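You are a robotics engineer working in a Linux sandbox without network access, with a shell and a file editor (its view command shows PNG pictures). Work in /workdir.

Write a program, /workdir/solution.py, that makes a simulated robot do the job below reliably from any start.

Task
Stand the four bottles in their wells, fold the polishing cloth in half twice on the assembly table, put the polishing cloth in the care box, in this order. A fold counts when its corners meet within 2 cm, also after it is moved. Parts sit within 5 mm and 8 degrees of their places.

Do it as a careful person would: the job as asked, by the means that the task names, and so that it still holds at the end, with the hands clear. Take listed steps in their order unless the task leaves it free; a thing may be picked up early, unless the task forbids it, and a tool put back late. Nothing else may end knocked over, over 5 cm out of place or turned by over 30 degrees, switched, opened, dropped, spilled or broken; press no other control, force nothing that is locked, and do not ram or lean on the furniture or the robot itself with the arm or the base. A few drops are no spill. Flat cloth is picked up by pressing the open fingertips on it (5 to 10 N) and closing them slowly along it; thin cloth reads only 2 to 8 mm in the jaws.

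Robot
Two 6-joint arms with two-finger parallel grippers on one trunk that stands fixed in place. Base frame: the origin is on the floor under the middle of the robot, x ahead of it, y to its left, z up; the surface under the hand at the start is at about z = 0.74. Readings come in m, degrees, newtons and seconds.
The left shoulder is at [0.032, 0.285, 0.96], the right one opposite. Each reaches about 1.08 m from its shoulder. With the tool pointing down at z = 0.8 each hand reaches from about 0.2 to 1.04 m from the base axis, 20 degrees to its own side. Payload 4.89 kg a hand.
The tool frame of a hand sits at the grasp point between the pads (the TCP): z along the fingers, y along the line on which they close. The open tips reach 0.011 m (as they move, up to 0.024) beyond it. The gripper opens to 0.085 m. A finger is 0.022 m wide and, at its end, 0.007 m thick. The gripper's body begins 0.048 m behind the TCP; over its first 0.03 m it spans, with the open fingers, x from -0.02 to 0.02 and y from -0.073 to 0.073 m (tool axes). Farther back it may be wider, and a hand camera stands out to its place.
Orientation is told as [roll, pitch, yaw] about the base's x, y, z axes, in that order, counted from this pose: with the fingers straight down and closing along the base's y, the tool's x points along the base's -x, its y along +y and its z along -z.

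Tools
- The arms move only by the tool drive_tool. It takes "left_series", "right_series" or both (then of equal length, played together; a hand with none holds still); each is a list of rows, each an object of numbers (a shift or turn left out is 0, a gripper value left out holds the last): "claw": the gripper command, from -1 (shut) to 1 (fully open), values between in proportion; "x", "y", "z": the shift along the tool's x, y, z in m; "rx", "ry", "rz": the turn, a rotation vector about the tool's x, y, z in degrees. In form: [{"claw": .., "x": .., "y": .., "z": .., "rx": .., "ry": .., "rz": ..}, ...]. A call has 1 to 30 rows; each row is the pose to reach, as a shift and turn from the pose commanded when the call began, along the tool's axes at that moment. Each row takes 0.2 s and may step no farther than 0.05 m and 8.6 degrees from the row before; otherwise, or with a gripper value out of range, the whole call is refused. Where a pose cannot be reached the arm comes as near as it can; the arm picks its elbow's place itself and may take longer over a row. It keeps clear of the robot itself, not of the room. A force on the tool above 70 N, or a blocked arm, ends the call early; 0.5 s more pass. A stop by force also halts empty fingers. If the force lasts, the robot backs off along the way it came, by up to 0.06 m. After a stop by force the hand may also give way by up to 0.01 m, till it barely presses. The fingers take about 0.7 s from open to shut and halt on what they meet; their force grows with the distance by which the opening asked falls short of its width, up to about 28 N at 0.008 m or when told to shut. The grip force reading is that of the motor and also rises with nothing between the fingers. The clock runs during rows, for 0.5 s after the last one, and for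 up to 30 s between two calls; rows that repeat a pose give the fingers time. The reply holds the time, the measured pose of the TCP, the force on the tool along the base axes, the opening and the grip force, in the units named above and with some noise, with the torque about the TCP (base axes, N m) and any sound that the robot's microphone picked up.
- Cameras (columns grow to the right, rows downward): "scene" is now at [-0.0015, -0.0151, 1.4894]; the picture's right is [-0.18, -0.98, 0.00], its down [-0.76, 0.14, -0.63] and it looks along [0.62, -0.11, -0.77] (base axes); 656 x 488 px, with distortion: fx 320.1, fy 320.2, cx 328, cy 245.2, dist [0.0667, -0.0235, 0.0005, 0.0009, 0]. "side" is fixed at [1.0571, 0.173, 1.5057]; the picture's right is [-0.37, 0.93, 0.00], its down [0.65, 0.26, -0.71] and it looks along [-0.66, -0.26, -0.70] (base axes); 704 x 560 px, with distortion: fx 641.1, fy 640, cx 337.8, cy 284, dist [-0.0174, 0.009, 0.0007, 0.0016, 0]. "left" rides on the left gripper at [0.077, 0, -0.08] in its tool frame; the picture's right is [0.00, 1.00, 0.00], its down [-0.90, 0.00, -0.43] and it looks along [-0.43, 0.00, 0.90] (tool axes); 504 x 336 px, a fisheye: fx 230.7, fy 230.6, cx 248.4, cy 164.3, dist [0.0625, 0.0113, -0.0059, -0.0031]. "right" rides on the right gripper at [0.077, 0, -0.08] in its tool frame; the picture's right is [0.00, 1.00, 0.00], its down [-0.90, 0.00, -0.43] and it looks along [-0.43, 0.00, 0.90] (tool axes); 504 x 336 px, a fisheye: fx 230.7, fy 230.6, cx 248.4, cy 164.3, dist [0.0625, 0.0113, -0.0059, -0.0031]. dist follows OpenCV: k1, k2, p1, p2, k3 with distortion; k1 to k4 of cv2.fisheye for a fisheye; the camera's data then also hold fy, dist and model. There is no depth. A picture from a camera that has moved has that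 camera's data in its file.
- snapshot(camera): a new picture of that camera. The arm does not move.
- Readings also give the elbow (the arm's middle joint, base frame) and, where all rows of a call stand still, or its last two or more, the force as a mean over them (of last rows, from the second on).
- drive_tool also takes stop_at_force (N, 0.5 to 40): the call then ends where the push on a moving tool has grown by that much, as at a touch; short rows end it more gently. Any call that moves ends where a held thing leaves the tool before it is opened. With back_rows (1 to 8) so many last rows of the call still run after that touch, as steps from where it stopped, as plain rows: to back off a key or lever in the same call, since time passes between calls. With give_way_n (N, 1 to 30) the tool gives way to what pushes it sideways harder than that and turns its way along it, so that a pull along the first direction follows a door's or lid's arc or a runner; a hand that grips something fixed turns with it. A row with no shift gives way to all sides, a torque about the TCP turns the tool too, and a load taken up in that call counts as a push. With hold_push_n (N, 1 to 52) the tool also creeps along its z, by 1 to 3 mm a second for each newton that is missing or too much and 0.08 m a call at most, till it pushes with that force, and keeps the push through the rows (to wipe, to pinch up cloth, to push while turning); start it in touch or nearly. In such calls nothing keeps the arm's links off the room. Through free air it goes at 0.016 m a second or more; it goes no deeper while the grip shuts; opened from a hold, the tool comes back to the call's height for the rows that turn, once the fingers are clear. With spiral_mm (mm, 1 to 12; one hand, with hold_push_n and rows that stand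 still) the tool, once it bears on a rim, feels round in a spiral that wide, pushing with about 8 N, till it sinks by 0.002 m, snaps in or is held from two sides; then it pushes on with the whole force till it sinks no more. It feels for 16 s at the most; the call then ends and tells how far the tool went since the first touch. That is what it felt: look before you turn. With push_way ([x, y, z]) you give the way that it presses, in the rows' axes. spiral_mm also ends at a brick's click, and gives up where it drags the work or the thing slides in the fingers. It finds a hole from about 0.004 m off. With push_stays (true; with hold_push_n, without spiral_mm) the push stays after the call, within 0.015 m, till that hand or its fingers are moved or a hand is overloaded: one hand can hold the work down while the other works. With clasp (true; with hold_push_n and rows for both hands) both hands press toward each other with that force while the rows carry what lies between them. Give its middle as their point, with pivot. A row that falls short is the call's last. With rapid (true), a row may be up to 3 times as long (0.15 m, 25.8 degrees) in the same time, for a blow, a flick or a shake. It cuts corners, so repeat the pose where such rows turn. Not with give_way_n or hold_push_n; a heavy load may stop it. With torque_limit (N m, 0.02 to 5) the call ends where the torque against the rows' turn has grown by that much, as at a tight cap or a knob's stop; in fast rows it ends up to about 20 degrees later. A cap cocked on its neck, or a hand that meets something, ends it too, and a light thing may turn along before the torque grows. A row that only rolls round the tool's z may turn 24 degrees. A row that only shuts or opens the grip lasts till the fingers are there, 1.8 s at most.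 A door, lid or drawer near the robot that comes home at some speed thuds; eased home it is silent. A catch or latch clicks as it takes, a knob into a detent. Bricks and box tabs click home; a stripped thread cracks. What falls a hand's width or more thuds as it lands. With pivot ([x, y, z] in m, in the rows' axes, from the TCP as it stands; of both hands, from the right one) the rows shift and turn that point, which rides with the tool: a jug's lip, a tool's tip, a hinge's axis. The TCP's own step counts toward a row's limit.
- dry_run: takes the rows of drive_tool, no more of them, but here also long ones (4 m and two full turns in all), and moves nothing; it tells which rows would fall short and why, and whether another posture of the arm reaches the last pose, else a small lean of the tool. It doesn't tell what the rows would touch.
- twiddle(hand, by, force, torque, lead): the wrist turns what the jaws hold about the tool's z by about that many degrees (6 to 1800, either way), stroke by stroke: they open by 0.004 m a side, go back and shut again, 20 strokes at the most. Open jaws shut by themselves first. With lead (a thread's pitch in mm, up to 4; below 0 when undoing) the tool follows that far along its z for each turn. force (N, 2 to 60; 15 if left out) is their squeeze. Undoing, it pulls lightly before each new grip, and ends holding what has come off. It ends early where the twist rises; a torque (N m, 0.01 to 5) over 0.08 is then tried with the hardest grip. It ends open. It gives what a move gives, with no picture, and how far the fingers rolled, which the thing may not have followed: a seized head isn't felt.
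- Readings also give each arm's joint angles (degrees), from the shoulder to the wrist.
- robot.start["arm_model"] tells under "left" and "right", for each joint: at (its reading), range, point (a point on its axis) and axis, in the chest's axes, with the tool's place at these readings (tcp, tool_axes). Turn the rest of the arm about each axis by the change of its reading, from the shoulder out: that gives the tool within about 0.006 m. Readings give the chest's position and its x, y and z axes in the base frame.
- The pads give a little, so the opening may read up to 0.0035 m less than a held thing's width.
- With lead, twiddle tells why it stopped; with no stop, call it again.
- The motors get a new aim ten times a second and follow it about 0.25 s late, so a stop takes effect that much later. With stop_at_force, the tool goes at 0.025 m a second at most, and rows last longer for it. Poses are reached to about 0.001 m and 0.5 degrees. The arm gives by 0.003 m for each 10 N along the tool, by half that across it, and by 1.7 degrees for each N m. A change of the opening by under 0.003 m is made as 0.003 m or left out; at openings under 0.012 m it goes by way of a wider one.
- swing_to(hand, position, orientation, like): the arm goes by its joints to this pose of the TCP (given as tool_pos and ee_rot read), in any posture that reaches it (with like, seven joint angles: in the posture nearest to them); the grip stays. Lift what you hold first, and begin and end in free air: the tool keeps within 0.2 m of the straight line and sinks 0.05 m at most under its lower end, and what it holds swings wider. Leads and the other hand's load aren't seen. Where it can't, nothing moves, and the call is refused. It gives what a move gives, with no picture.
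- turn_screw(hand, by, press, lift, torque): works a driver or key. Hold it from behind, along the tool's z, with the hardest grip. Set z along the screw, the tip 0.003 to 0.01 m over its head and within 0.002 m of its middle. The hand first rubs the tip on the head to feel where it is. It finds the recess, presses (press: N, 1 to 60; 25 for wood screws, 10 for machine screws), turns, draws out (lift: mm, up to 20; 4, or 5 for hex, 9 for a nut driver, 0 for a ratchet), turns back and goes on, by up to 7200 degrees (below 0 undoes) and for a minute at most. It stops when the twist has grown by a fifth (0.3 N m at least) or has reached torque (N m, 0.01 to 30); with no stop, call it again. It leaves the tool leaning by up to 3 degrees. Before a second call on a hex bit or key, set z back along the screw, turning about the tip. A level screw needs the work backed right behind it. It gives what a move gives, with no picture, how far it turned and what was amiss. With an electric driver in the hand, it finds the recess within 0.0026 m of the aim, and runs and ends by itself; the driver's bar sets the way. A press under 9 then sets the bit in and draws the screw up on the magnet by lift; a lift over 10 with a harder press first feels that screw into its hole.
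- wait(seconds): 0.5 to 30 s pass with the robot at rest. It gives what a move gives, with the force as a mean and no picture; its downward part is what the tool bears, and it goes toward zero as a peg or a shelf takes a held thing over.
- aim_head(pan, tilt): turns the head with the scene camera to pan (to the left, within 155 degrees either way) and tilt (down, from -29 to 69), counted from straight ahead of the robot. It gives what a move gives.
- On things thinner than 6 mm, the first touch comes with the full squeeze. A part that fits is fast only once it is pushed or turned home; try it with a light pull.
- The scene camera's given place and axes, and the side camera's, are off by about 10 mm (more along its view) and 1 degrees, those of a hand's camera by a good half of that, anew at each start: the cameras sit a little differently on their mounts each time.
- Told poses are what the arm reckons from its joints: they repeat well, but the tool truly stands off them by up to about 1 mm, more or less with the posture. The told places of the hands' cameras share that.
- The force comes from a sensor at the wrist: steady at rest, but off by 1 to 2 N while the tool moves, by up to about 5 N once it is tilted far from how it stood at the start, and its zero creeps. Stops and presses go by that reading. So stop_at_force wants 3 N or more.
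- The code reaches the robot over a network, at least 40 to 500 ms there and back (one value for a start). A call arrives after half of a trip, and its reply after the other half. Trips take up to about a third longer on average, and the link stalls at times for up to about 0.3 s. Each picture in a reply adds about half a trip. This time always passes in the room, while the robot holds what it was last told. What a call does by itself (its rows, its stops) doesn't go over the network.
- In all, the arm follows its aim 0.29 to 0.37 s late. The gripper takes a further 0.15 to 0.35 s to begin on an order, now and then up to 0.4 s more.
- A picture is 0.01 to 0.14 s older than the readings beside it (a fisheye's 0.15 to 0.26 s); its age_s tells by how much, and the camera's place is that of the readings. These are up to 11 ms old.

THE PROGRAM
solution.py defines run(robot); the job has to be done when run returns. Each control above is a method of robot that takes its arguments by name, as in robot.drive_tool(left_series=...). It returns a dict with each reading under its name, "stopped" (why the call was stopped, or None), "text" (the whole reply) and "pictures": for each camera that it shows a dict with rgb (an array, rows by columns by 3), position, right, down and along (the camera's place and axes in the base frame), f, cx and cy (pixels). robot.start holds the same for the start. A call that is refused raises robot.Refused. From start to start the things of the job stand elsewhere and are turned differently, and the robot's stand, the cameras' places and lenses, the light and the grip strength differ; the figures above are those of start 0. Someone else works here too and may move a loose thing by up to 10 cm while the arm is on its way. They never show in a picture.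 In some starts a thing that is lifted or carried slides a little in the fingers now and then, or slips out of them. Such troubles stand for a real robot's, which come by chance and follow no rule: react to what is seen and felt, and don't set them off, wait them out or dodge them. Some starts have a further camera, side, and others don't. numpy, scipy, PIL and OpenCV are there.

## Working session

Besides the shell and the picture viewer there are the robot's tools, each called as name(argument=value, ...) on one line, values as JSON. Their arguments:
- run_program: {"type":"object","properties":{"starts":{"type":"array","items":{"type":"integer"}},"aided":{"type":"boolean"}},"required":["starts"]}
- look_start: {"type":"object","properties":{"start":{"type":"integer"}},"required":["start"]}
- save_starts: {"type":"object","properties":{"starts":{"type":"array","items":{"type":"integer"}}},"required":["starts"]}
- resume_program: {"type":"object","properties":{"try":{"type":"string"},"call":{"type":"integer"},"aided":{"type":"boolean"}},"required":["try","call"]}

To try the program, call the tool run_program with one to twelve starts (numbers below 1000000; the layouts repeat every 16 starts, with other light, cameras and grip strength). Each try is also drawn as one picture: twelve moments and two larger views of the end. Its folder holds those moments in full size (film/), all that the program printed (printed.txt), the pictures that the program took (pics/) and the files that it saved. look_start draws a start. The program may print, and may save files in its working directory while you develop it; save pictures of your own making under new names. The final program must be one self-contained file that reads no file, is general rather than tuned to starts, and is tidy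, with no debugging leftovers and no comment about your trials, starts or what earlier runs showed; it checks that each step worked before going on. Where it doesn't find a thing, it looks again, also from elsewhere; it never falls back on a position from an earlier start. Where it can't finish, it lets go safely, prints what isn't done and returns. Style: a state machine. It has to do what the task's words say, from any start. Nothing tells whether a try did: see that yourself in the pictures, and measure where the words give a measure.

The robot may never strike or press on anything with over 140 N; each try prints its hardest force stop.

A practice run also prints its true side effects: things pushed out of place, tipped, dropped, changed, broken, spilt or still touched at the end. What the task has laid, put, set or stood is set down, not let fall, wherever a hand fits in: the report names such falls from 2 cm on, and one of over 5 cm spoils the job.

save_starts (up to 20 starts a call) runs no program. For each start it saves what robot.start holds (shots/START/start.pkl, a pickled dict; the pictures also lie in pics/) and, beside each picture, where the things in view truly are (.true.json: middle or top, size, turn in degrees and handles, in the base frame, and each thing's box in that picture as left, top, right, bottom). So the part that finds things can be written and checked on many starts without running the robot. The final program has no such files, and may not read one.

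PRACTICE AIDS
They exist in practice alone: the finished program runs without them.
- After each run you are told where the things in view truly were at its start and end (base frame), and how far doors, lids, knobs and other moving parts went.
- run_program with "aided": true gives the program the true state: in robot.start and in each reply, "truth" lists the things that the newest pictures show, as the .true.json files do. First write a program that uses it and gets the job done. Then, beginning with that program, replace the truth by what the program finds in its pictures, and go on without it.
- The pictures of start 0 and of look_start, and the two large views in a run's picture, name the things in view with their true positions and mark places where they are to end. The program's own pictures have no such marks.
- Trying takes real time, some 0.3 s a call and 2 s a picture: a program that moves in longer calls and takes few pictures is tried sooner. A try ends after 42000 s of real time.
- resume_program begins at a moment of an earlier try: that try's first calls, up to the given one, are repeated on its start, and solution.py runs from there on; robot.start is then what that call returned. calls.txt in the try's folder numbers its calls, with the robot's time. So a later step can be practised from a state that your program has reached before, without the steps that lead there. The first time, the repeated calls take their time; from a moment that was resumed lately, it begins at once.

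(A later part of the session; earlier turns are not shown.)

run_program(starts=[58,45,36,38], aided=true)

```text
start 58: the program ran to its end; ended at 393 s after 190 calls; force stops 0; side effects: none; picture: runs/067_start58/film.png
truly, at the start (base frame, m): sealer bottle middle [0.49, -0.268, 0.806], turned -116.0 degrees; cleaner bottle middle [0.829, -0.2, 0.765], turned -88.0 degrees; polish bottle middle [0.561, -0.127, 0.757], turned -1.0 degrees; filler bottle middle [0.434, -0.159, 0.754], turned 180.0 degrees; polishing cloth middle [0.625, -0.009, 0.765], its own corners [[0.7, 0.051, 0.744], [0.635, -0.032, 0.742], [0.55, 0.086, 0.744], [0.711, -0.079, 0.751]], 21% lying open; assembly table top [0.76, -0.24, 0.74], turned -90.0 degrees; care box top [0.534, -0.435, 0.756], turned -90.0 degrees; care box middle [0.57, -0.435, 0.774], turned -90.0 degrees; care kit board middle [0.57, -0.38, 0.746], turned -90.0 degrees; purple t-shirt middle [0.737, -0.808, 0.784], its own corners (two of the hem, then the upper outer ends) [[0.745, -0.902, 0.743], [0.719, -0.798, 0.742], [0.866, -0.889, 0.752], [0.678, -0.877, 0.741]], the middle of its top edge [0.769, -0.698, 0.745], 12% lying open
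truly, at the end (base frame, m): sealer bottle middle [0.687, -0.351, 0.81], turned -86.0 degrees; cleaner bottle middle [0.688, -0.412, 0.818], turned -143.0 degrees; polish bottle middle [0.688, -0.469, 0.803], turned -58.0 degrees; filler bottle middle [0.687, -0.519, 0.797], turned 99.0 degrees; polishing cloth middle [0.536, -0.408, 0.769], its own corners [[0.459, -0.33, 0.776], [0.471, -0.328, 0.759], [0.474, -0.325, 0.766], [0.47, -0.325, 0.771]], 27% lying open; assembly table top [0.76, -0.24, 0.74], turned -90.0 degrees; care box top [0.534, -0.435, 0.756], turned -90.0 degrees; care kit board middle [0.57, -0.38, 0.746], turned -90.0 degrees; care box middle [0.57, -0.435, 0.774], turned -90.0 degrees
0.8 -2.1)w6.5 CLOTH (489 82 61) (468 134 3) (472 137 8) (475 134 32) open 0.27 top 0.801
  == fold2 c0-c1 [ 6. -1. 20.] c3-c1 [ 4.  3. 11.] c2-c1 [4. 3. 5.] max 6 CLOTH (474 133 23) (468 134 3) (472 137 8) (472 137 14) open 0.27 top 0.779
    lower [array([471., 142.])]
[ 1965 real, t 340.5, call 165, pic 50] inspect_cloth 
    seen ('(465 -21) (629 -8) (632 145) (472 138)', array([164., 153., 160., 159.])) area 0.0253 CLOTH (474 133 23) (468 134 3) (472 137 8) (472 137 14) open 0.27 top 0.779
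[ 1985 real, t 344.8, call 168, pic 52] check_box 
[ 2015 real, t 353.5, call 171, pic 53] stow_cloth 
    pinch call 177 pic 54 r(548 -1 32)F(-2.7 0.7 16.4)w13.2 CLOTH (473 116 25) (470 123 3) (473 126 8) (474 125 15) open 0.24 top 0.783
    carry call 178 pic 54 r(540 -464 82)F(0.9 0.7 -0.6)w8.8 CLOTH (457 -375 36) (469 -370 19) (472 -362 24) (468 -366 30) open 0.20 top 0.830
    carry call 179 pic 54 r(541 -474 65)F(1.0 0.0 0.9)w8.8 CLOTH (458 -376 37) (469 -369 19) (472 -362 24) (468 -366 30) open 0.22 top 0.814
  ==  c0-c1 [-10.  -7.  17.] c3-c1 [ 0.  3. 11.] c2-c1 [4. 7. 5.] max 20 CLOTH (458 -376 36) (468 -369 19) (472 -362 24) (468 -366 30) open 0.27 top 0.793
[ 2234 real, t 375.9, call 181, pic 54] square_cloth 
      sq r(607 -436 236)F(0.0 -0.7 0.4)w85.3 CLOTH (458 -376 36) (468 -369 19) (472 -362 24) (468 -366 30) open 0.27 top 0.793 [0.542, -0.445, 0.769] [0.534, -0.435, 0.756]
    rect [169. 166.] area 0.0263 outside -0.0234 True
  == box c0-c1 [-10.  -7.  17.] c3-c1 [ 0.  3. 11.] c2-c1 [4. 7. 5.] max 20 CLOTH (458 -376 36) (468 -369 19) (472 -362 24) (468 -366 30) open 0.27 top 0.793
      sq r(495 -395 89)F(0.3 0.2 0.1)w0.0 CLOTH (458 -376 36) (468 -369 19) (472 -362 24) (468 -366 30) open 0.27 top 0.793 [0.542, -0.445, 0.769] [0.534, -0.435, 0.756]
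      sq r(495 -350 55)F(0.5 -2.6 2.4)w0.0 CLOTH (460 -333 37) (470 -330 18) (474 -325 26) (470 -325 31) open 0.27 top 0.791 [0.536, -0.408, 0.768] [0.534, -0.435, 0.756]
      sq r(495 -349 89)F(0.5 -0.1 -0.3)w0.0 CLOTH (459 -330 36) (471 -328 19) (474 -325 26) (470 -325 31) open 0.27 top 0.792 [0.536, -0.408, 0.769] [0.534, -0.435, 0.756]
[ 2285 real, t 385.8, call 186, pic 55] check_result 
    rect [163. 175.] area 0.0262 outside -0.0026 True
  == box c0-c1 [-12.  -2.  17.] c3-c1 [-1.  3. 12.] c2-c1 [3. 3. 7.] max 16 CLOTH (459 -330 36) (471 -328 19) (474 -325 26) (470 -325 31) open 0.27 top 0.792
[ 2293 real, t 388.4, call 188, pic 56] finish 
[ 2293 real, t 388.4, call 188, pic 56] free_hands 
Done.

start 45: the program ran to its end; ended at 430 s after 205 calls; force stops 0; side effects: none; picture: runs/067_start45/film.png
truly, at the start (base frame, m): sealer bottle middle [0.4, -0.296, 0.806], turned 2.0 degrees; cleaner bottle middle [0.661, -0.161, 0.765], turned -3.0 degrees; polish bottle middle [0.492, -0.302, 0.799], turned 136.0 degrees; filler bottle middle [0.313, -0.322, 0.793], turned -9.0 degrees; polishing cloth middle [0.465, -0.036, 0.765], its own corners [[0.541, 0.023, 0.744], [0.475, -0.059, 0.742], [0.391, 0.06, 0.744], [0.55, -0.108, 0.751]], 20% lying open; assembly table top [0.66, -0.29, 0.74], turned -90.0 degrees; care box top [0.434, -0.485, 0.756], turned -90.0 degrees; care box middle [0.47, -0.485, 0.774], turned -90.0 degrees; care kit board middle [0.47, -0.43, 0.746], turned -90.0 degrees
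truly, at the end (base frame, m): sealer bottle middle [0.587, -0.403, 0.81], turned 32.0 degrees; cleaner bottle middle [0.587, -0.461, 0.818], turned -98.0 degrees; polish bottle middle [0.587, -0.521, 0.803], turned 106.0 degrees; filler bottle middle [0.587, -0.57, 0.797], turned 21.0 degrees; polishing cloth middle [0.436, -0.459, 0.769], its own corners [[0.36, -0.38, 0.777], [0.369, -0.381, 0.759], [0.374, -0.376, 0.767], [0.374, -0.375, 0.773]], 27% lying open; assembly table top [0.66, -0.29, 0.74], turned -90.0 degrees; care box top [0.434, -0.485, 0.756], turned -90.0 degrees; care box middle [0.47, -0.485, 0.774], turned -90.0 degrees; care kit board middle [0.47, -0.43, 0.746], turned -90.0 degrees
59 45)F(-0.6 -1.0 -0.3)w7.1 CLOTH (430 33 57) (416 79 3) (418 84 9) (425 82 34) open 0.27 top 0.800
  == fold2 c0-c1 [ 6.  2. 19.] c3-c1 [ 6.  7. 11.] c2-c1 [3. 5. 5.] max 9 CLOTH (421 81 22) (415 79 3) (418 84 8) (421 86 14) open 0.27 top 0.780
    lower [array([418.,  90.])]
[ 2089 real, t 379.7, call 181, pic 61] inspect_cloth 
    seen ('(410 -67) (575 -62) (578 93) (420 85)', array([165., 155., 158., 153.])) area 0.0252 CLOTH (421 81 22) (415 79 3) (418 84 8) (421 86 14) open 0.27 top 0.780
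[ 2103 real, t 383.9, call 184, pic 63] check_box 
[ 2122 real, t 392.3, call 187, pic 64] stow_cloth 
    pinch call 192 pic 65 r(495 -55 32)F(-0.3 1.4 16.3)w12.4 CLOTH (419 61 21) (417 72 3) (420 77 8) (421 74 14) open 0.25 top 0.780
    carry call 193 pic 65 r(440 -514 84)F(0.2 -1.2 -1.4)w8.4 CLOTH (359 -424 36) (367 -419 19) (371 -409 24) (372 -411 30) open 0.21 top 0.829
    carry call 194 pic 65 r(441 -524 66)F(0.0 -0.9 0.6)w8.4 CLOTH (359 -425 36) (367 -419 19) (371 -409 24) (372 -411 30) open 0.23 top 0.811
  ==  c0-c1 [-8. -6. 17.] c3-c1 [ 5.  8. 11.] c2-c1 [ 4. 10.  5.] max 20 CLOTH (359 -425 36) (367 -419 19) (371 -409 24) (372 -411 30) open 0.28 top 0.792
[ 2323 real, t 413.3, call 196, pic 65] square_cloth 
      sq r(507 -486 237)F(0.0 0.3 -0.9)w85.3 CLOTH (359 -425 36) (367 -419 19) (371 -409 24) (372 -411 30) open 0.28 top 0.792 [0.442, -0.494, 0.769] [0.434, -0.485, 0.756]
    rect [168. 167.] area 0.0262 outside -0.0251 True
  == box c0-c1 [-8. -6. 17.] c3-c1 [ 5.  8. 11.] c2-c1 [ 4. 10.  5.] max 20 CLOTH (359 -425 36) (367 -419 19) (371 -409 24) (372 -411 30) open 0.28 top 0.792
      sq r(397 -445 90)F(-0.4 -0.9 -1.5)w0.0 CLOTH (359 -425 36) (367 -419 19) (371 -409 24) (372 -411 30) open 0.28 top 0.792 [0.442, -0.494, 0.769] [0.434, -0.485, 0.756]
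      sq r(398 -400 55)F(0.1 -2.4 1.7)w0.0 CLOTH (361 -382 36) (369 -382 18) (374 -375 27) (374 -375 33) open 0.27 top 0.791 [0.436, -0.459, 0.768] [0.434, -0.485, 0.756]
      sq r(398 -400 90)F(0.6 0.0 -1.2)w0.0 CLOTH (360 -380 37) (369 -381 19) (374 -376 27) (374 -375 33) open 0.27 top 0.792 [0.436, -0.459, 0.769] [0.434, -0.485, 0.756]
[ 2375 real, t 423.1, call 201, pic 66] check_result 
    rect [164. 173.] area 0.0263 outside -0.0024 True
  == box c0-c1 [-9.  1. 18.] c3-c1 [ 5.  6. 14.] c2-c1 [5. 5. 8.] max 15 CLOTH (360 -380 37) (369 -381 19) (374 -376 27) (374 -375 33) open 0.27 top 0.792
[ 2384 real, t 425.6, call 203, pic 67] finish 
[ 2384 real, t 425.6, call 203, pic 67] free_hands 
Done.

start 36: the program ran to its end; ended at 424 s after 213 calls; force stops 0; side effects: none; picture: runs/067_start36/film.png
truly, at the start (base frame, m): sealer bottle middle [0.609, 0.035, 0.761], turned 179.0 degrees; cleaner bottle middle [0.823, -0.061, 0.765], turned -88.0 degrees; polish bottle middle [0.451, 0.014, 0.757], turned -3.0 degrees; filler bottle middle [0.504, -0.008, 0.754], turned 0.0 degrees; polishing cloth middle [0.617, 0.173, 0.765], its own corners [[0.682, 0.243, 0.744], [0.631, 0.151, 0.742], [0.529, 0.255, 0.744], [0.712, 0.115, 0.751]], 21% lying open; assembly table top [0.76, -0.09, 0.74], turned -90.0 degrees; care box top [0.534, -0.285, 0.756], turned -90.0 degrees; care box middle [0.57, -0.285, 0.774], turned -90.0 degrees; care kit board middle [0.57, -0.23, 0.746], turned -90.0 degrees
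truly, at the end (base frame, m): sealer bottle middle [0.687, -0.204, 0.81], turned 55.0 degrees; cleaner bottle middle [0.687, -0.262, 0.818], turned -126.0 degrees; polish bottle middle [0.688, -0.32, 0.803], turned -7.0 degrees; filler bottle middle [0.687, -0.37, 0.797], turned 4.0 degrees; polishing cloth middle [0.537, -0.254, 0.769], its own corners [[0.457, -0.18, 0.774], [0.482, -0.176, 0.759], [0.465, -0.176, 0.76], [0.468, -0.176, 0.771]], 27% lying open; assembly table top [0.76, -0.09, 0.74], turned -90.0 degrees; care box top [0.534, -0.285, 0.756], turned -90.0 degrees; care box middle [0.57, -0.285, 0.774], turned -90.0 degrees; care kit board middle [0.57, -0.23, 0.746], turned -90.0 degrees
3) (464 284 3) (470 280 31) open 0.27 top 0.800
  == fold2 c0-c1 [-6. -7. 19.] c3-c1 [-10.  -1.  10.] c2-c1 [-14.   0.   0.] max 14 CLOTH (472 277 22) (478 284 3) (464 284 3) (468 283 13) open 0.27 top 0.785
    lower [array([462., 289.])]
[ 2053 real, t 375.7, call 189, pic 56] inspect_cloth 
    seen ('(459 136) (628 138) (627 291) (465 285)', array([169., 153., 162., 149.])) area 0.0254 CLOTH (472 277 22) (478 284 3) (464 284 3) (468 283 13) open 0.27 top 0.785
[ 2072 real, t 380.2, call 192, pic 58] check_box 
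[ 2092 real, t 388.0, call 195, pic 59] stow_cloth 
    pinch call 200 pic 60 r(542 148 31)F(-1.0 3.8 13.6)w12.8 CLOTH (470 258 22) (477 267 3) (462 267 3) (467 266 12) open 0.24 top 0.783
    carry call 201 pic 60 r(541 -313 83)F(-0.4 1.9 0.8)w11.2 CLOTH (455 -237 33) (479 -220 19) (462 -222 19) (465 -223 28) open 0.20 top 0.833
    carry call 202 pic 60 r(541 -323 65)F(0.2 1.0 1.3)w11.2 CLOTH (455 -238 33) (479 -220 19) (462 -222 19) (466 -223 28) open 0.22 top 0.817
  ==  c0-c1 [-23. -17.  14.] c3-c1 [-13.  -3.   9.] c2-c1 [-17.  -2.   0.] max 29 CLOTH (456 -237 33) (479 -220 19) (462 -222 19) (466 -223 28) open 0.27 top 0.798
[ 2286 real, t 408.1, call 204, pic 60] square_cloth 
      sq r(607 -284 237)F(-0.4 0.2 0.2)w85.2 CLOTH (456 -237 33) (479 -220 19) (462 -222 19) (466 -223 28) open 0.27 top 0.798 [0.545, -0.298, 0.769] [0.534, -0.285, 0.756]
    rect [173. 163.] area 0.0260 outside -0.0190 True
  == box c0-c1 [-23. -17.  14.] c3-c1 [-13.  -3.   9.] c2-c1 [-17.  -2.   0.] max 29 CLOTH (456 -237 33) (479 -220 19) (462 -222 19) (466 -223 28) open 0.27 top 0.798
      sq r(495 -255 90)F(0.1 0.0 0.9)w0.0 CLOTH (456 -237 33) (479 -220 19) (462 -222 19) (466 -223 28) open 0.27 top 0.798 [0.545, -0.298, 0.769] [0.534, -0.285, 0.756]
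      sq r(495 -199 55)F(0.4 -1.4 2.6)w0.0 CLOTH (456 -183 35) (482 -175 19) (465 -176 20) (468 -176 31) open 0.26 top 0.795 [0.537, -0.253, 0.769] [0.534, -0.285, 0.756]
      sq r(495 -199 90)F(-0.4 -0.1 0.4)w0.0 CLOTH (457 -180 34) (482 -176 19) (465 -176 20) (468 -176 31) open 0.27 top 0.796 [0.537, -0.254, 0.769] [0.534, -0.285, 0.756]
[ 2348 real, t 417.9, call 209, pic 61] check_result 
    rect [164. 175.] area 0.0257 outside -0.0039 True
  == box c0-c1 [-25.  -4.  15.] c3-c1 [-14.   0.  12.] c2-c1 [-17.   0.   1.] max 25 CLOTH (457 -180 34) (482 -176 19) (465 -176 20) (468 -176 31) open 0.27 top 0.796
[ 2355 real, t 420.4, call 211, pic 62] finish 
[ 2355 real, t 420.4, call 211, pic 62] free_hands 
Done.

start 38: the program ran to its end; ended at 276 s after 160 calls; force stops 0; side effects: none; picture: runs/067_start38/film.png
truly, at the start (base frame, m): sealer bottle middle [0.38, -0.12, 0.761], turned 11.0 degrees; cleaner bottle middle [0.663, -0.269, 0.814], turned 14.0 degrees; polish bottle middle [0.582, -0.275, 0.799], turned -95.0 degrees; filler bottle middle [0.533, -0.206, 0.793], turned 47.0 degrees; polishing cloth middle [0.564, -0.041, 0.765], its own corners [[0.606, 0.045, 0.744], [0.583, -0.058, 0.742], [0.455, 0.013, 0.743], [0.671, -0.068, 0.751]], 21% lying open; assembly table top [0.76, -0.24, 0.74], turned -90.0 degrees; care box top [0.534, -0.435, 0.756], turned -90.0 degrees; care box middle [0.57, -0.435, 0.774], turned -90.0 degrees; care kit board middle [0.57, -0.38, 0.746], turned -90.0 degrees
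truly, at the end (base frame, m): sealer bottle middle [0.686, -0.351, 0.81], turned -14.0 degrees; cleaner bottle middle [0.687, -0.412, 0.818], turned 34.0 degrees; polish bottle middle [0.687, -0.47, 0.803], turned -95.0 degrees; filler bottle middle [0.687, -0.52, 0.797], turned 57.0 degrees; polishing cloth middle [0.533, -0.41, 0.768], its own corners [[0.46, -0.331, 0.777], [0.467, -0.33, 0.759], [0.466, -0.325, 0.765], [0.47, -0.326, 0.77]], 27% lying open; assembly table top [0.76, -0.24, 0.74], turned -90.0 degrees; care box top [0.534, -0.435, 0.756], turned -90.0 degrees; care kit board middle [0.57, -0.38, 0.746], turned -90.0 degrees; care box middle [0.57, -0.435, 0.774], turned -90.0 degrees
7.0 CLOTH (488 80 56) (478 133 3) (473 134 9) (483 126 32) open 0.27 top 0.796
  == fold2 c0-c1 [ 3. -6. 20.] c3-c1 [ 1. -5. 11.] c2-c1 [-5.  1.  6.] max 11 CLOTH (481 127 23) (478 133 3) (473 134 9) (479 128 14) open 0.27 top 0.778
    lower [array([476., 138.])]
[ 1401 real, t 230.3, call 136, pic 44] inspect_cloth 
    seen ('(469 -17) (631 -16) (637 142) (476 135)', array([162., 158., 161., 153.])) area 0.0250 CLOTH (481 127 23) (478 133 3) (473 134 9) (479 128 14) open 0.27 top 0.778
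[ 1416 real, t 234.5, call 139, pic 46] check_box 
[ 1435 real, t 241.8, call 142, pic 47] stow_cloth 
    pinch call 147 pic 48 r(555 -7 31)F(-1.5 -1.1 17.0)w13.7 CLOTH (484 109 28) (479 120 3) (475 121 9) (481 115 14) open 0.25 top 0.783
    carry call 148 pic 48 r(542 -463 85)F(-0.5 0.6 -0.6)w10.4 CLOTH (460 -373 39) (464 -368 19) (462 -360 25) (467 -368 30) open 0.20 top 0.832
    carry call 149 pic 48 r(542 -473 67)F(-0.4 -0.2 1.2)w10.4 CLOTH (461 -374 39) (464 -368 19) (462 -360 25) (467 -368 30) open 0.22 top 0.814
  ==  c0-c1 [-5. -8. 19.] c3-c1 [ 3.  0. 12.] c2-c1 [-2.  8.  6.] max 16 CLOTH (459 -376 38) (464 -368 19) (462 -360 25) (467 -368 31) open 0.27 top 0.790
[ 1643 real, t 261.2, call 151, pic 48] square_cloth 
      sq r(608 -435 239)F(-0.9 -0.4 0.2)w85.1 CLOTH (459 -376 38) (464 -368 19) (462 -360 25) (467 -368 31) open 0.27 top 0.790 [0.54, -0.443, 0.768] [0.534, -0.435, 0.756]
    rect [166. 170.] area 0.0269 outside -0.0234 True
  == box c0-c1 [-5. -8. 19.] c3-c1 [ 3.  0. 12.] c2-c1 [-2.  8.  6.] max 16 CLOTH (459 -376 38) (464 -368 19) (462 -360 25) (467 -368 31) open 0.27 top 0.790
      sq r(498 -393 91)F(0.1 -0.1 1.2)w0.0 CLOTH (459 -376 38) (464 -368 19) (462 -360 25) (467 -368 31) open 0.27 top 0.790 [0.54, -0.443, 0.768] [0.534, -0.435, 0.756]
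      sq r(498 -349 56)F(-0.1 -2.1 2.2)w0.0 CLOTH (461 -332 36) (467 -331 19) (466 -325 25) (469 -327 29) open 0.27 top 0.788 [0.533, -0.409, 0.768] [0.534, -0.435, 0.756]
      sq r(498 -349 91)F(-0.4 0.2 0.2)w0.0 CLOTH (460 -331 37) (467 -330 19) (466 -325 25) (470 -326 30) open 0.27 top 0.789 [0.533, -0.41, 0.768] [0.534, -0.435, 0.756]
[ 1735 real, t 269.9, call 156, pic 49] check_result 
    rect [169. 168.] area 0.0263 outside -0.0055 True
  == box c0-c1 [-7. -1. 18.] c3-c1 [ 3.  4. 11.] c2-c1 [-1.  5.  6.] max 11 CLOTH (460 -331 37) (467 -330 19) (466 -325 25) (470 -326 30) open 0.27 top 0.789
[ 1749 real, t 272.2, call 158, pic 50] finish 
[ 1749 real, t 272.2, call 158, pic 50] free_hands 
Done.
```

```bash
cd /workdir; for s in 58 45 36 38; do echo "#### $s"; grep -v "sq \|hold pic\|play {'stop" runs/067_start$s/printed.txt | cut -c1-200 | grep -v "^    \(pinch\|carry\|release\)" | awk '/first_fold/{f=1} !f||/==|fold|seen|lower/' | head -90; done | cut -c1-170
```

```text
#### 58
[    0 real, t   0.0, call 0, pic 0] calibrate 
[   29 real, t   8.7, call 4, pic 2] survey 
   box [ 0.6841 -0.4353  0.    ] -0.2 | cleaner [ 0.8272 -0.2003  0.7662] t90 m0.94 | sealer [ 0.4885 -0.2678  0.8065] t0 m0.80 | polish [ 0.5598 -0.127   0.7564] t90 m0.
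[   64 real, t  15.8, call 10, pic 5] choose_bottle 
    sealer slant 0 merit 0.041 w 0.063 [ 0.4885 -0.2678  0.823 ] [ 0.  0. 60.]
[   68 real, t  15.8, call 10, pic 5] take_bottle sealer
[  142 real, t  39.1, call 17, pic 7] insert_bottle sealer
[  211 real, t  52.7, call 25, pic 9] check_well 
     m0.90
[  213 real, t  52.7, call 26, pic 10] choose_bottle sealer
    filler slant 50 merit 0.041 w 0.050 [ 0.4323 -0.1461  0.7685] [ 0. 40. 90.]
[  218 real, t  52.7, call 26, pic 10] take_bottle filler
[  287 real, t  69.2, call 33, pic 12] set_bottle_down filler
[  362 real, t  83.8, call 39, pic 13] choose_bottle filler
    filler slant 0 merit 0.041 w 0.050 [ 0.45  -0.125  0.798] [-0.  0. 75.]
[  365 real, t  83.8, call 39, pic 13] take_bottle filler
[  426 real, t 102.1, call 47, pic 15] insert_bottle filler
[  502 real, t 118.7, call 55, pic 17] check_well 
     m0.76
[  505 real, t 118.7, call 56, pic 18] choose_bottle filler
    polish slant 50 merit 0.040 w 0.056 [ 0.5598 -0.1266  0.7681] [ 0. 40. 89.]
[  508 real, t 118.7, call 56, pic 18] take_bottle polish
[  604 real, t 135.3, call 63, pic 20] set_bottle_down polish
[  662 real, t 148.8, call 69, pic 21] choose_bottle polish
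    polish slant 0 merit 0.041 w 0.056 [ 0.575 -0.1    0.798] [ 0. -0. 75.]
[  665 real, t 148.8, call 69, pic 21] take_bottle polish
[  729 real, t 164.1, call 76, pic 23] insert_bottle polish
[  832 real, t 183.4, call 87, pic 25] check_well 
     m0.76
[  835 real, t 183.4, call 88, pic 26] choose_bottle polish
    cleaner slant 65 merit 0.034 w 0.072 [ 0.8276 -0.2003  0.7669] [ 0. 25.  2.]
[  836 real, t 183.4, call 88, pic 26] take_bottle cleaner
[  895 real, t 197.7, call 95, pic 28] set_bottle_down cleaner
[  981 real, t 215.4, call 102, pic 29] choose_bottle cleaner
    cleaner slant 0 merit 0.041 w 0.072 [ 0.675 -0.25   0.838] [-0. -0. 60.]
[  982 real, t 215.4, call 102, pic 29] take_bottle cleaner
[ 1050 real, t 233.8, call 110, pic 31] insert_bottle cleaner
[ 1115 real, t 249.2, call 118, pic 33] check_well 
     m0.77
[ 1118 real, t 249.2, call 119, pic 34] choose_bottle cleaner
[ 1118 real, t 249.2, call 119, pic 34] find_cloth 
[ 1133 real, t 253.4, call 122, pic 36] inspect_cloth 
    seen None area 0.0178 CLOTH (700 51 4) (635 -32 2) (550 86 4) (712 -79 11) open 0.21 top 0.821
[ 1151 real, t 258.1, call 125, pic 38] spread_cloth 
[ 1403 real, t 282.1, call 136, pic 40] inspect_cloth 
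    seen ('(464 -168) (772 -159) (775 159) (458 149)', array([309., 318., 317., 318.])) area 0.0980 CLOTH (461 -172 3) (458 151 3) (771 158 3) (770 -159 3) open 1.00 top 
[ 1415 real, t 285.0, call 139, pic 42] first_fold 
  == fold1 c2-c1 [3. 3. 7.] c3-c0 [-1. 13. 15.] max 13 CLOTH (472 -170 3) (471 152 3) (474 155 10) (471 -157 18) open 0.52 top 0.761
    lower [array([472., 154.]), array([ 475., -170.])]
    seen ('(474 -167) (630 -156) (634 162) (477 157)', array([157., 318., 157., 325.])) area 0.0509 CLOTH (472 -170 3) (471 152 3) (474 155 10) (471 -157 18) open 0.52 to
[ 1704 real, t 314.2, call 154, pic 48] second_fold 
  == fold2 c0-c1 [ 6. -1. 20.] c3-c1 [ 4.  3. 11.] c2-c1 [4. 3. 5.] max 6 CLOTH (474 133 23) (468 134 3) (472 137 8) (472 137 14) open 0.27 top 0.779
    lower [array([471., 142.])]
    seen ('(465 -21) (629 -8) (632 145) (472 138)', array([164., 153., 160., 159.])) area 0.0253 CLOTH (474 133 23) (468 134 3) (472 137 8) (472 137 14) open 0.27 top 0.7
  ==  c0-c1 [-10.  -7.  17.] c3-c1 [ 0.  3. 11.] c2-c1 [4. 7. 5.] max 20 CLOTH (458 -376 36) (468 -369 19) (472 -362 24) (468 -366 30) open 0.27 top 0.793
  == box c0-c1 [-10.  -7.  17.] c3-c1 [ 0.  3. 11.] c2-c1 [4. 7. 5.] max 20 CLOTH (458 -376 36) (468 -369 19) (472 -362 24) (468 -366 30) open 0.27 top 0.793
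  == box c0-c1 [-12.  -2.  17.] c3-c1 [-1.  3. 12.] c2-c1 [3. 3. 7.] max 16 CLOTH (459 -330 36) (471 -328 19) (474 -325 26) (470 -325 31) open 0.27 top 0.792
#### 45
[    0 real, t   0.0, call 0, pic 0] calibrate 
[   29 real, t   9.4, call 4, pic 2] survey 
   box [ 0.5862 -0.4853  0.    ] 0.0 | cleaner [ 0.6611 -0.161   0.7668] t90 m0.93 | sealer [ 0.4    -0.2962  0.8051] t0 m0.75 | polish [ 0.4923 -0.3022  0.7982] t0 m0.79
[   67 real, t  16.9, call 10, pic 5] choose_bottle 
    sealer slant 0 merit 0.041 w 0.063 [ 0.4    -0.2962  0.8216] [ 0.  0. 60.]
[   74 real, t  16.9, call 10, pic 5] take_bottle sealer
[  125 real, t  34.4, call 12, pic 6] survey 
   box [ 0.5863 -0.4854  0.    ] -0.0 | cleaner [ 0.6614 -0.1611  0.767 ] t90 m0.93 | sealer [ 0.4002 -0.2963  0.8054] t0 m0.76 | polish [ 0.4924 -0.3023  0.7981] t0 m0.7
[  165 real, t  43.6, call 18, pic 9] choose_bottle sealer
    sealer slant 0 merit 0.041 w 0.063 [ 0.4002 -0.2963  0.8219] [ 0.  0. 60.]
[  169 real, t  43.6, call 18, pic 9] take_bottle sealer
[  249 real, t  67.8, call 25, pic 11] insert_bottle sealer
[  328 real, t  82.0, call 33, pic 13] check_well 
     m0.88
[  330 real, t  82.0, call 34, pic 14] choose_bottle sealer
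    polish slant 0 merit 0.041 w 0.056 [ 0.4924 -0.3023  0.8091] [ 0.  0. 60.]
[  335 real, t  82.0, call 34, pic 14] take_bottle polish
[  401 real, t  98.4, call 41, pic 16] insert_bottle polish
[  484 real, t 116.1, call 49, pic 18] check_well 
     m0.80
[  487 real, t 116.1, call 50, pic 19] choose_bottle polish
    cleaner slant 50 merit 0.040 w 0.072 [ 0.6622 -0.1488  0.767 ] [ 0. 40. 86.]
[  488 real, t 116.1, call 50, pic 19] take_bottle cleaner
[  543 real, t 131.5, call 57, pic 21] set_bottle_down cleaner
[  625 real, t 146.9, call 63, pic 22] choose_bottle cleaner
    cleaner slant 0 merit 0.041 w 0.072 [ 0.675 -0.15   0.826] [ 0. -0. 75.]
[  627 real, t 146.9, call 63, pic 22] take_bottle cleaner
[  689 real, t 160.7, call 70, pic 24] insert_bottle cleaner
[  788 real, t 178.6, call 78, pic 26] check_well 
     m0.75
[  791 real, t 178.6, call 79, pic 27] choose_bottle cleaner
    filler slant 65 merit 0.033 w 0.050 [ 0.2209 -0.168   0.7694] [  0.  25. 129.]
[  792 real, t 178.6, call 79, pic 27] take_bottle filler
[  816 real, t 184.6, call 81, pic 28] survey 
   box [ 0.5867 -0.4856  0.    ] 0.1 | cleaner [ 0.5869 -0.4615  0.8176] t0 m0.79 | sealer [ 0.5869 -0.4033  0.8111] t0 m0.82 | polish [ 0.5873 -0.5208  0.8043] t0 m0.71 
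[  879 real, t 197.3, call 88, pic 31] choose_bottle filler
    filler slant 25 merit 0.010 w 0.050 [ 0.315  -0.3205  0.813 ] [   0.  -25. -105.]
[  879 real, t 197.3, call 88, pic 31] take_bottle filler
[  974 real, t 221.3, call 96, pic 33] set_bottle_down filler
[ 1030 real, t 234.5, call 102, pic 34] choose_bottle filler
    filler slant 0 merit 0.041 w 0.050 [ 0.45 -0.3   0.81] [ 0.  0. 60.]
[ 1031 real, t 234.5, call 102, pic 34] take_bottle filler
[ 1081 real, t 251.0, call 110, pic 36] insert_bottle filler
[ 1161 real, t 269.1, call 118, pic 38] check_well 
     m0.66
[ 1163 real, t 269.1, call 119, pic 39] choose_bottle filler
[ 1163 real, t 269.1, call 119, pic 39] find_cloth 
[ 1184 real, t 273.5, call 122, pic 41] inspect_cloth 
    seen None area 0.0178 CLOTH (541 23 4) (475 -59 2) (391 60 4) (550 -108 11) open 0.20 top 0.823
[ 1204 real, t 278.3, call 125, pic 43] spread_cloth 
[ 1413 real, t 301.4, call 136, pic 45] inspect_cloth 
    seen ('(406 -222) (712 -210) (710 108) (394 97)', array([307., 318., 316., 320.])) area 0.0982 CLOTH (403 -225 3) (393 97 3) (707 106 3) (709 -212 3) open 1.00 top 0.
[ 1425 real, t 304.2, call 139, pic 47] first_fold 
  == fold0 max 0 CLOTH (415 -226 3) (408 95 3) (712 99 15) (717 -202 9) open 0.94 top 0.759
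first_fold: the fingers have not all the layers of the cloth's edge
    seen ('(417 -224) (722 -210) (723 106) (409 97)', array([305., 316., 314., 321.])) area 0.0975 CLOTH (415 -226 3) (408 95 3) (721 102 4) (719 -211 3) open 0.98 top 0.
[ 1587 real, t 329.2, call 155, pic 53] first_fold 
  == fold1 c2-c1 [3. 5. 7.] c3-c0 [-3. 12.  9.] max 12 CLOTH (420 -224 3) (419 98 3) (422 103 10) (417 -212 12) open 0.52 top 0.761
    lower [array([421., 100.]), array([ 423., -223.])]
    seen ('(420 -222) (578 -208) (581 109) (424 104)', array([158., 318., 158., 326.])) area 0.0516 CLOTH (420 -224 3) (419 98 3) (422 103 10) (417 -212 12) open 0.52 top
[ 1861 real, t 353.6, call 170, pic 59] second_fold 
  == fold2 c0-c1 [ 6.  2. 19.] c3-c1 [ 6.  7. 11.] c2-c1 [3. 5. 5.] max 9 CLOTH (421 81 22) (415 79 3) (418 84 8) (421 86 14) open 0.27 top 0.780
    lower [array([418.,  90.])]
    seen ('(410 -67) (575 -62) (578 93) (420 85)', array([165., 155., 158., 153.])) area 0.0252 CLOTH (421 81 22) (415 79 3) (418 84 8) (421 86 14) open 0.27 top 0.780
  ==  c0-c1 [-8. -6. 17.] c3-c1 [ 5.  8. 11.] c2-c1 [ 4. 10.  5.] max 20 CLOTH (359 -425 36) (367 -419 19) (371 -409 24) (372 -411 30) open 0.28 top 0.792
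  == box c0-c1 [-8. -6. 17.] c3-c1 [ 5.  8. 11.] c2-c1 [ 4. 10.  5.] max 20 CLOTH (359 -425 36) (367 -419 19) (371 -409 24) (372 -411 30) open 0.28 top 0.792
  == box c0-c1 [-9.  1. 18.] c3-c1 [ 5.  6. 14.] c2-c1 [5. 5. 8.] max 15 CLOTH (360 -380 37) (369 -381 19) (374 -376 27) (374 -375 33) open 0.27 top 0.792
#### 36
[    0 real, t   0.0, call 0, pic 0] calibrate 
[   24 real, t   7.8, call 4, pic 2] survey 
   box [ 0.6864 -0.2853  0.    ] 0.0 | cleaner [ 0.8229 -0.0602  0.7666] t90 m0.95 | sealer [0.6093 0.0351 0.7602] t90 m0.82 | polish [0.4511 0.0142 0.7558] t90 m0.79 | f
[   55 real, t  14.8, call 10, pic 5] choose_bottle 
    sealer slant 50 merit 0.040 w 0.063 [0.6094 0.0412 0.7675] [-0. 40. 89.]
[   60 real, t  14.8, call 10, pic 5] take_bottle sealer
[  166 real, t  38.6, call 17, pic 7] set_bottle_down sealer
[  211 real, t  50.4, call 23, pic 8] choose_bottle sealer
    sealer slant 0 merit 0.041 w 0.063 [0.625 0.05  0.811] [ -0.   0. -30.]
[  215 real, t  50.4, call 23, pic 8] take_bottle sealer
[  290 real, t  69.2, call 31, pic 10] insert_bottle sealer
[  371 real, t  84.7, call 39, pic 12] check_well 
     m0.93
[  373 real, t  84.7, call 40, pic 13] choose_bottle sealer
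    polish slant 50 merit 0.034 w 0.046 [0.4516 0.034  0.7681] [ 0. 40. 89.]
[  375 real, t  84.7, call 40, pic 13] take_bottle polish
[  443 real, t 103.2, call 48, pic 15] set_bottle_down polish
[  490 real, t 115.1, call 54, pic 16] choose_bottle polish
    polish slant 0 merit 0.041 w 0.056 [0.425 0.05  0.798] [  0.  -0. 105.]
[  496 real, t 115.1, call 54, pic 16] take_bottle polish
[  561 real, t 133.5, call 61, pic 18] insert_bottle polish
[  654 real, t 150.4, call 69, pic 20] check_well 
     m0.76
[  656 real, t 150.4, call 70, pic 21] choose_bottle polish
    filler slant 50 merit 0.041 w 0.050 [0.5042 0.0052 0.7685] [-0. 40. 91.]
[  657 real, t 150.4, call 70, pic 21] take_bottle filler
[  702 real, t 162.7, call 77, pic 23] set_bottle_down filler
[  763 real, t 175.1, call 83, pic 24] choose_bottle filler
    filler slant 0 merit 0.041 w 0.050 [0.5   0.05  0.798] [-0.  0. 90.]
[  764 real, t 175.1, call 83, pic 24] take_bottle filler
[  815 real, t 187.9, call 90, pic 26] insert_bottle filler
[  918 real, t 206.3, call 98, pic 28] check_well 
     m0.68
[  921 real, t 206.3, call 99, pic 29] choose_bottle filler
    cleaner slant 90 merit 0.010 w 0.072 [ 0.8229 -0.0602  0.7666] [0. 0. 2.]
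[  921 real, t 206.3, call 99, pic 29] take_bottle cleaner
[  976 real, t 220.3, call 106, pic 31] set_bottle_down cleaner
[ 1030 real, t 232.8, call 112, pic 32] choose_bottle cleaner
    cleaner slant 50 merit 0.041 w 0.072 [ 0.8256 -0.101   0.7665] [  0.  40. -58.]
[ 1031 real, t 232.8, call 112, pic 32] take_bottle cleaner
[ 1073 real, t 245.9, call 119, pic 34] set_bottle_down cleaner
[ 1120 real, t 257.8, call 125, pic 35] choose_bottle cleaner
    cleaner slant 0 merit 0.041 w 0.072 [ 0.775 -0.075  0.826] [ 0.  0. 75.]
[ 1120 real, t 257.8, call 125, pic 35] take_bottle cleaner
[ 1183 real, t 274.2, call 133, pic 37] insert_bottle cleaner
[ 1272 real, t 290.6, call 141, pic 39] check_well 
     m0.76
[ 1274 real, t 290.6, call 142, pic 40] choose_bottle cleaner
[ 1274 real, t 290.6, call 142, pic 40] find_cloth 
[ 1293 real, t 294.5, call 145, pic 42] inspect_cloth 
    seen None area 0.0176 CLOTH (682 243 4) (631 151 2) (529 255 4) (714 118 9) open 0.21 top 0.817
[ 1311 real, t 299.0, call 148, pic 44] spread_cloth 
[ 1515 real, t 322.6, call 159, pic 46] inspect_cloth 
    seen ('(467 -25) (772 -8) (771 310) (457 293)', array([306., 318., 315., 318.])) area 0.0972 CLOTH (463 -27 3) (456 294 3) (769 307 3) (770 -10 3) open 0.99 top 0.749
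[ 1528 real, t 325.3, call 162, pic 48] first_fold 
  == fold1 c2-c1 [-14.   0.   0.] c3-c0 [-5. 13. 14.] max 14 CLOTH (473 -19 3) (482 301 3) (468 301 3) (468 -6 17) open 0.52 top 0.762
    lower [array([483., 300.]), array([475., -17.])]
    seen ('(475 -16) (628 -4) (631 307) (469 302)', array([153., 311., 163., 318.])) area 0.0507 CLOTH (473 -19 3) (482 301 3) (468 301 3) (468 -6 17) open 0.52 top 0.762
[ 1835 real, t 349.7, call 178, pic 54] second_fold 
  == fold2 c0-c1 [-6. -7. 19.] c3-c1 [-10.  -1.  10.] c2-c1 [-14.   0.   0.] max 14 CLOTH (472 277 22) (478 284 3) (464 284 3) (468 283 13) open 0.27 top 0.785
    lower [array([462., 289.])]
    seen ('(459 136) (628 138) (627 291) (465 285)', array([169., 153., 162., 149.])) area 0.0254 CLOTH (472 277 22) (478 284 3) (464 284 3) (468 283 13) open 0.27 top 0.
  ==  c0-c1 [-23. -17.  14.] c3-c1 [-13.  -3.   9.] c2-c1 [-17.  -2.   0.] max 29 CLOTH (456 -237 33) (479 -220 19) (462 -222 19) (466 -223 28) open 0.27 top 0.798
  == box c0-c1 [-23. -17.  14.] c3-c1 [-13.  -3.   9.] c2-c1 [-17.  -2.   0.] max 29 CLOTH (456 -237 33) (479 -220 19) (462 -222 19) (466 -223 28) open 0.27 top 0.798
  == box c0-c1 [-25.  -4.  15.] c3-c1 [-14.   0.  12.] c2-c1 [-17.   0.   1.] max 25 CLOTH (457 -180 34) (482 -176 19) (465 -176 20) (468 -176 31) open 0.27 top 0.796
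#### 38
[    0 real, t   0.0, call 0, pic 0] calibrate 
[   28 real, t   8.1, call 4, pic 2] survey 
   box [ 0.6857 -0.4355  0.    ] -0.1 | cleaner [ 0.6628 -0.2688  0.8131] t0 m0.92 | sealer [ 0.3792 -0.1183  0.7573] t90 m0.90 | polish [ 0.5818 -0.2749  0.7976] t0 m0.8
[   63 real, t  13.9, call 10, pic 5] choose_bottle 
    cleaner slant 0 merit 0.041 w 0.072 [ 0.6628 -0.2688  0.8371] [ 0.  0. 60.]
[   65 real, t  13.9, call 10, pic 5] take_bottle cleaner
[  137 real, t  35.5, call 17, pic 7] insert_bottle cleaner
[  187 real, t  46.6, call 25, pic 9] check_well 
     m0.93
[  189 real, t  46.6, call 26, pic 10] choose_bottle cleaner
    polish slant 0 merit 0.041 w 0.056 [ 0.5818 -0.2749  0.8086] [ 0.  0. 60.]
[  190 real, t  46.6, call 26, pic 10] take_bottle polish
[  237 real, t  59.5, call 33, pic 12] insert_bottle polish
[  308 real, t  72.1, call 41, pic 14] check_well 
     m0.74
[  310 real, t  72.1, call 42, pic 15] choose_bottle polish
    filler slant 0 merit 0.041 w 0.050 [ 0.5333 -0.2062  0.8078] [ 0.  0. 75.]
[  311 real, t  72.1, call 42, pic 15] take_bottle filler
[  366 real, t  84.4, call 49, pic 17] insert_bottle filler
[  439 real, t 100.5, call 57, pic 19] check_well 
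     m0.69
[  440 real, t 100.5, call 58, pic 20] choose_bottle filler
    sealer slant 50 merit 0.041 w 0.063 [ 0.3776 -0.1099  0.7675] [  0.  40. 101.]
[  441 real, t 100.5, call 58, pic 20] take_bottle sealer
[  488 real, t 113.8, call 65, pic 22] set_bottle_down sealer
[  531 real, t 124.8, call 71, pic 23] choose_bottle sealer
    sealer slant 0 merit 0.041 w 0.063 [0.4   0.025 0.811] [ -0.   0. 105.]
[  531 real, t 124.8, call 71, pic 23] take_bottle sealer
[  588 real, t 137.4, call 78, pic 25] insert_bottle sealer
[  654 real, t 150.7, call 86, pic 27] check_well 
     m0.87
[  656 real, t 150.7, call 87, pic 28] choose_bottle sealer
[  656 real, t 150.7, call 87, pic 28] find_cloth 
[  671 real, t 154.4, call 90, pic 30] inspect_cloth 
    seen None area 0.0173 CLOTH (606 45 4) (583 -58 2) (455 13 3) (671 -68 11) open 0.21 top 0.823
[  686 real, t 158.3, call 93, pic 32] spread_cloth 
[  954 real, t 181.2, call 105, pic 34] inspect_cloth 
    seen ('(467 -170) (774 -156) (773 160) (465 145)', array([308., 317., 309., 316.])) area 0.0960 CLOTH (464 -175 3) (462 146 3) (772 158 3) (771 -158 4) open 0.99 top 
[  965 real, t 183.2, call 108, pic 36] first_fold 
  == fold1 c2-c1 [-4.  1.  6.] c3-c0 [ 0. 15. 11.] max 15 CLOTH (475 -171 3) (479 148 3) (475 149 9) (475 -156 14) open 0.51 top 0.760
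    lower [array([481., 148.]), array([ 477., -169.])]
    seen ('(478 -166) (634 -156) (639 158) (478 151)', array([157., 314., 161., 317.])) area 0.0498 CLOTH (475 -171 3) (479 148 3) (475 149 9) (475 -156 14) open 0.51 top
[ 1197 real, t 205.4, call 124, pic 42] second_fold 
  == fold2 c0-c1 [ 3. -6. 20.] c3-c1 [ 1. -5. 11.] c2-c1 [-5.  1.  6.] max 11 CLOTH (481 127 23) (478 133 3) (473 134 9) (479 128 14) open 0.27 top 0.778
    lower [array([476., 138.])]
    seen ('(469 -17) (631 -16) (637 142) (476 135)', array([162., 158., 161., 153.])) area 0.0250 CLOTH (481 127 23) (478 133 3) (473 134 9) (479 128 14) open 0.27 top 0.
  ==  c0-c1 [-5. -8. 19.] c3-c1 [ 3.  0. 12.] c2-c1 [-2.  8.  6.] max 16 CLOTH (459 -376 38) (464 -368 19) (462 -360 25) (467 -368 31) open 0.27 top 0.790
  == box c0-c1 [-5. -8. 19.] c3-c1 [ 3.  0. 12.] c2-c1 [-2.  8.  6.] max 16 CLOTH (459 -376 38) (464 -368 19) (462 -360 25) (467 -368 31) open 0.27 top 0.790
  == box c0-c1 [-7. -1. 18.] c3-c1 [ 3.  4. 11.] c2-c1 [-1.  5.  6.] max 11 CLOTH (460 -331 37) (467 -330 19) (466 -325 25) (470 -326 30) open 0.27 top 0.789
```

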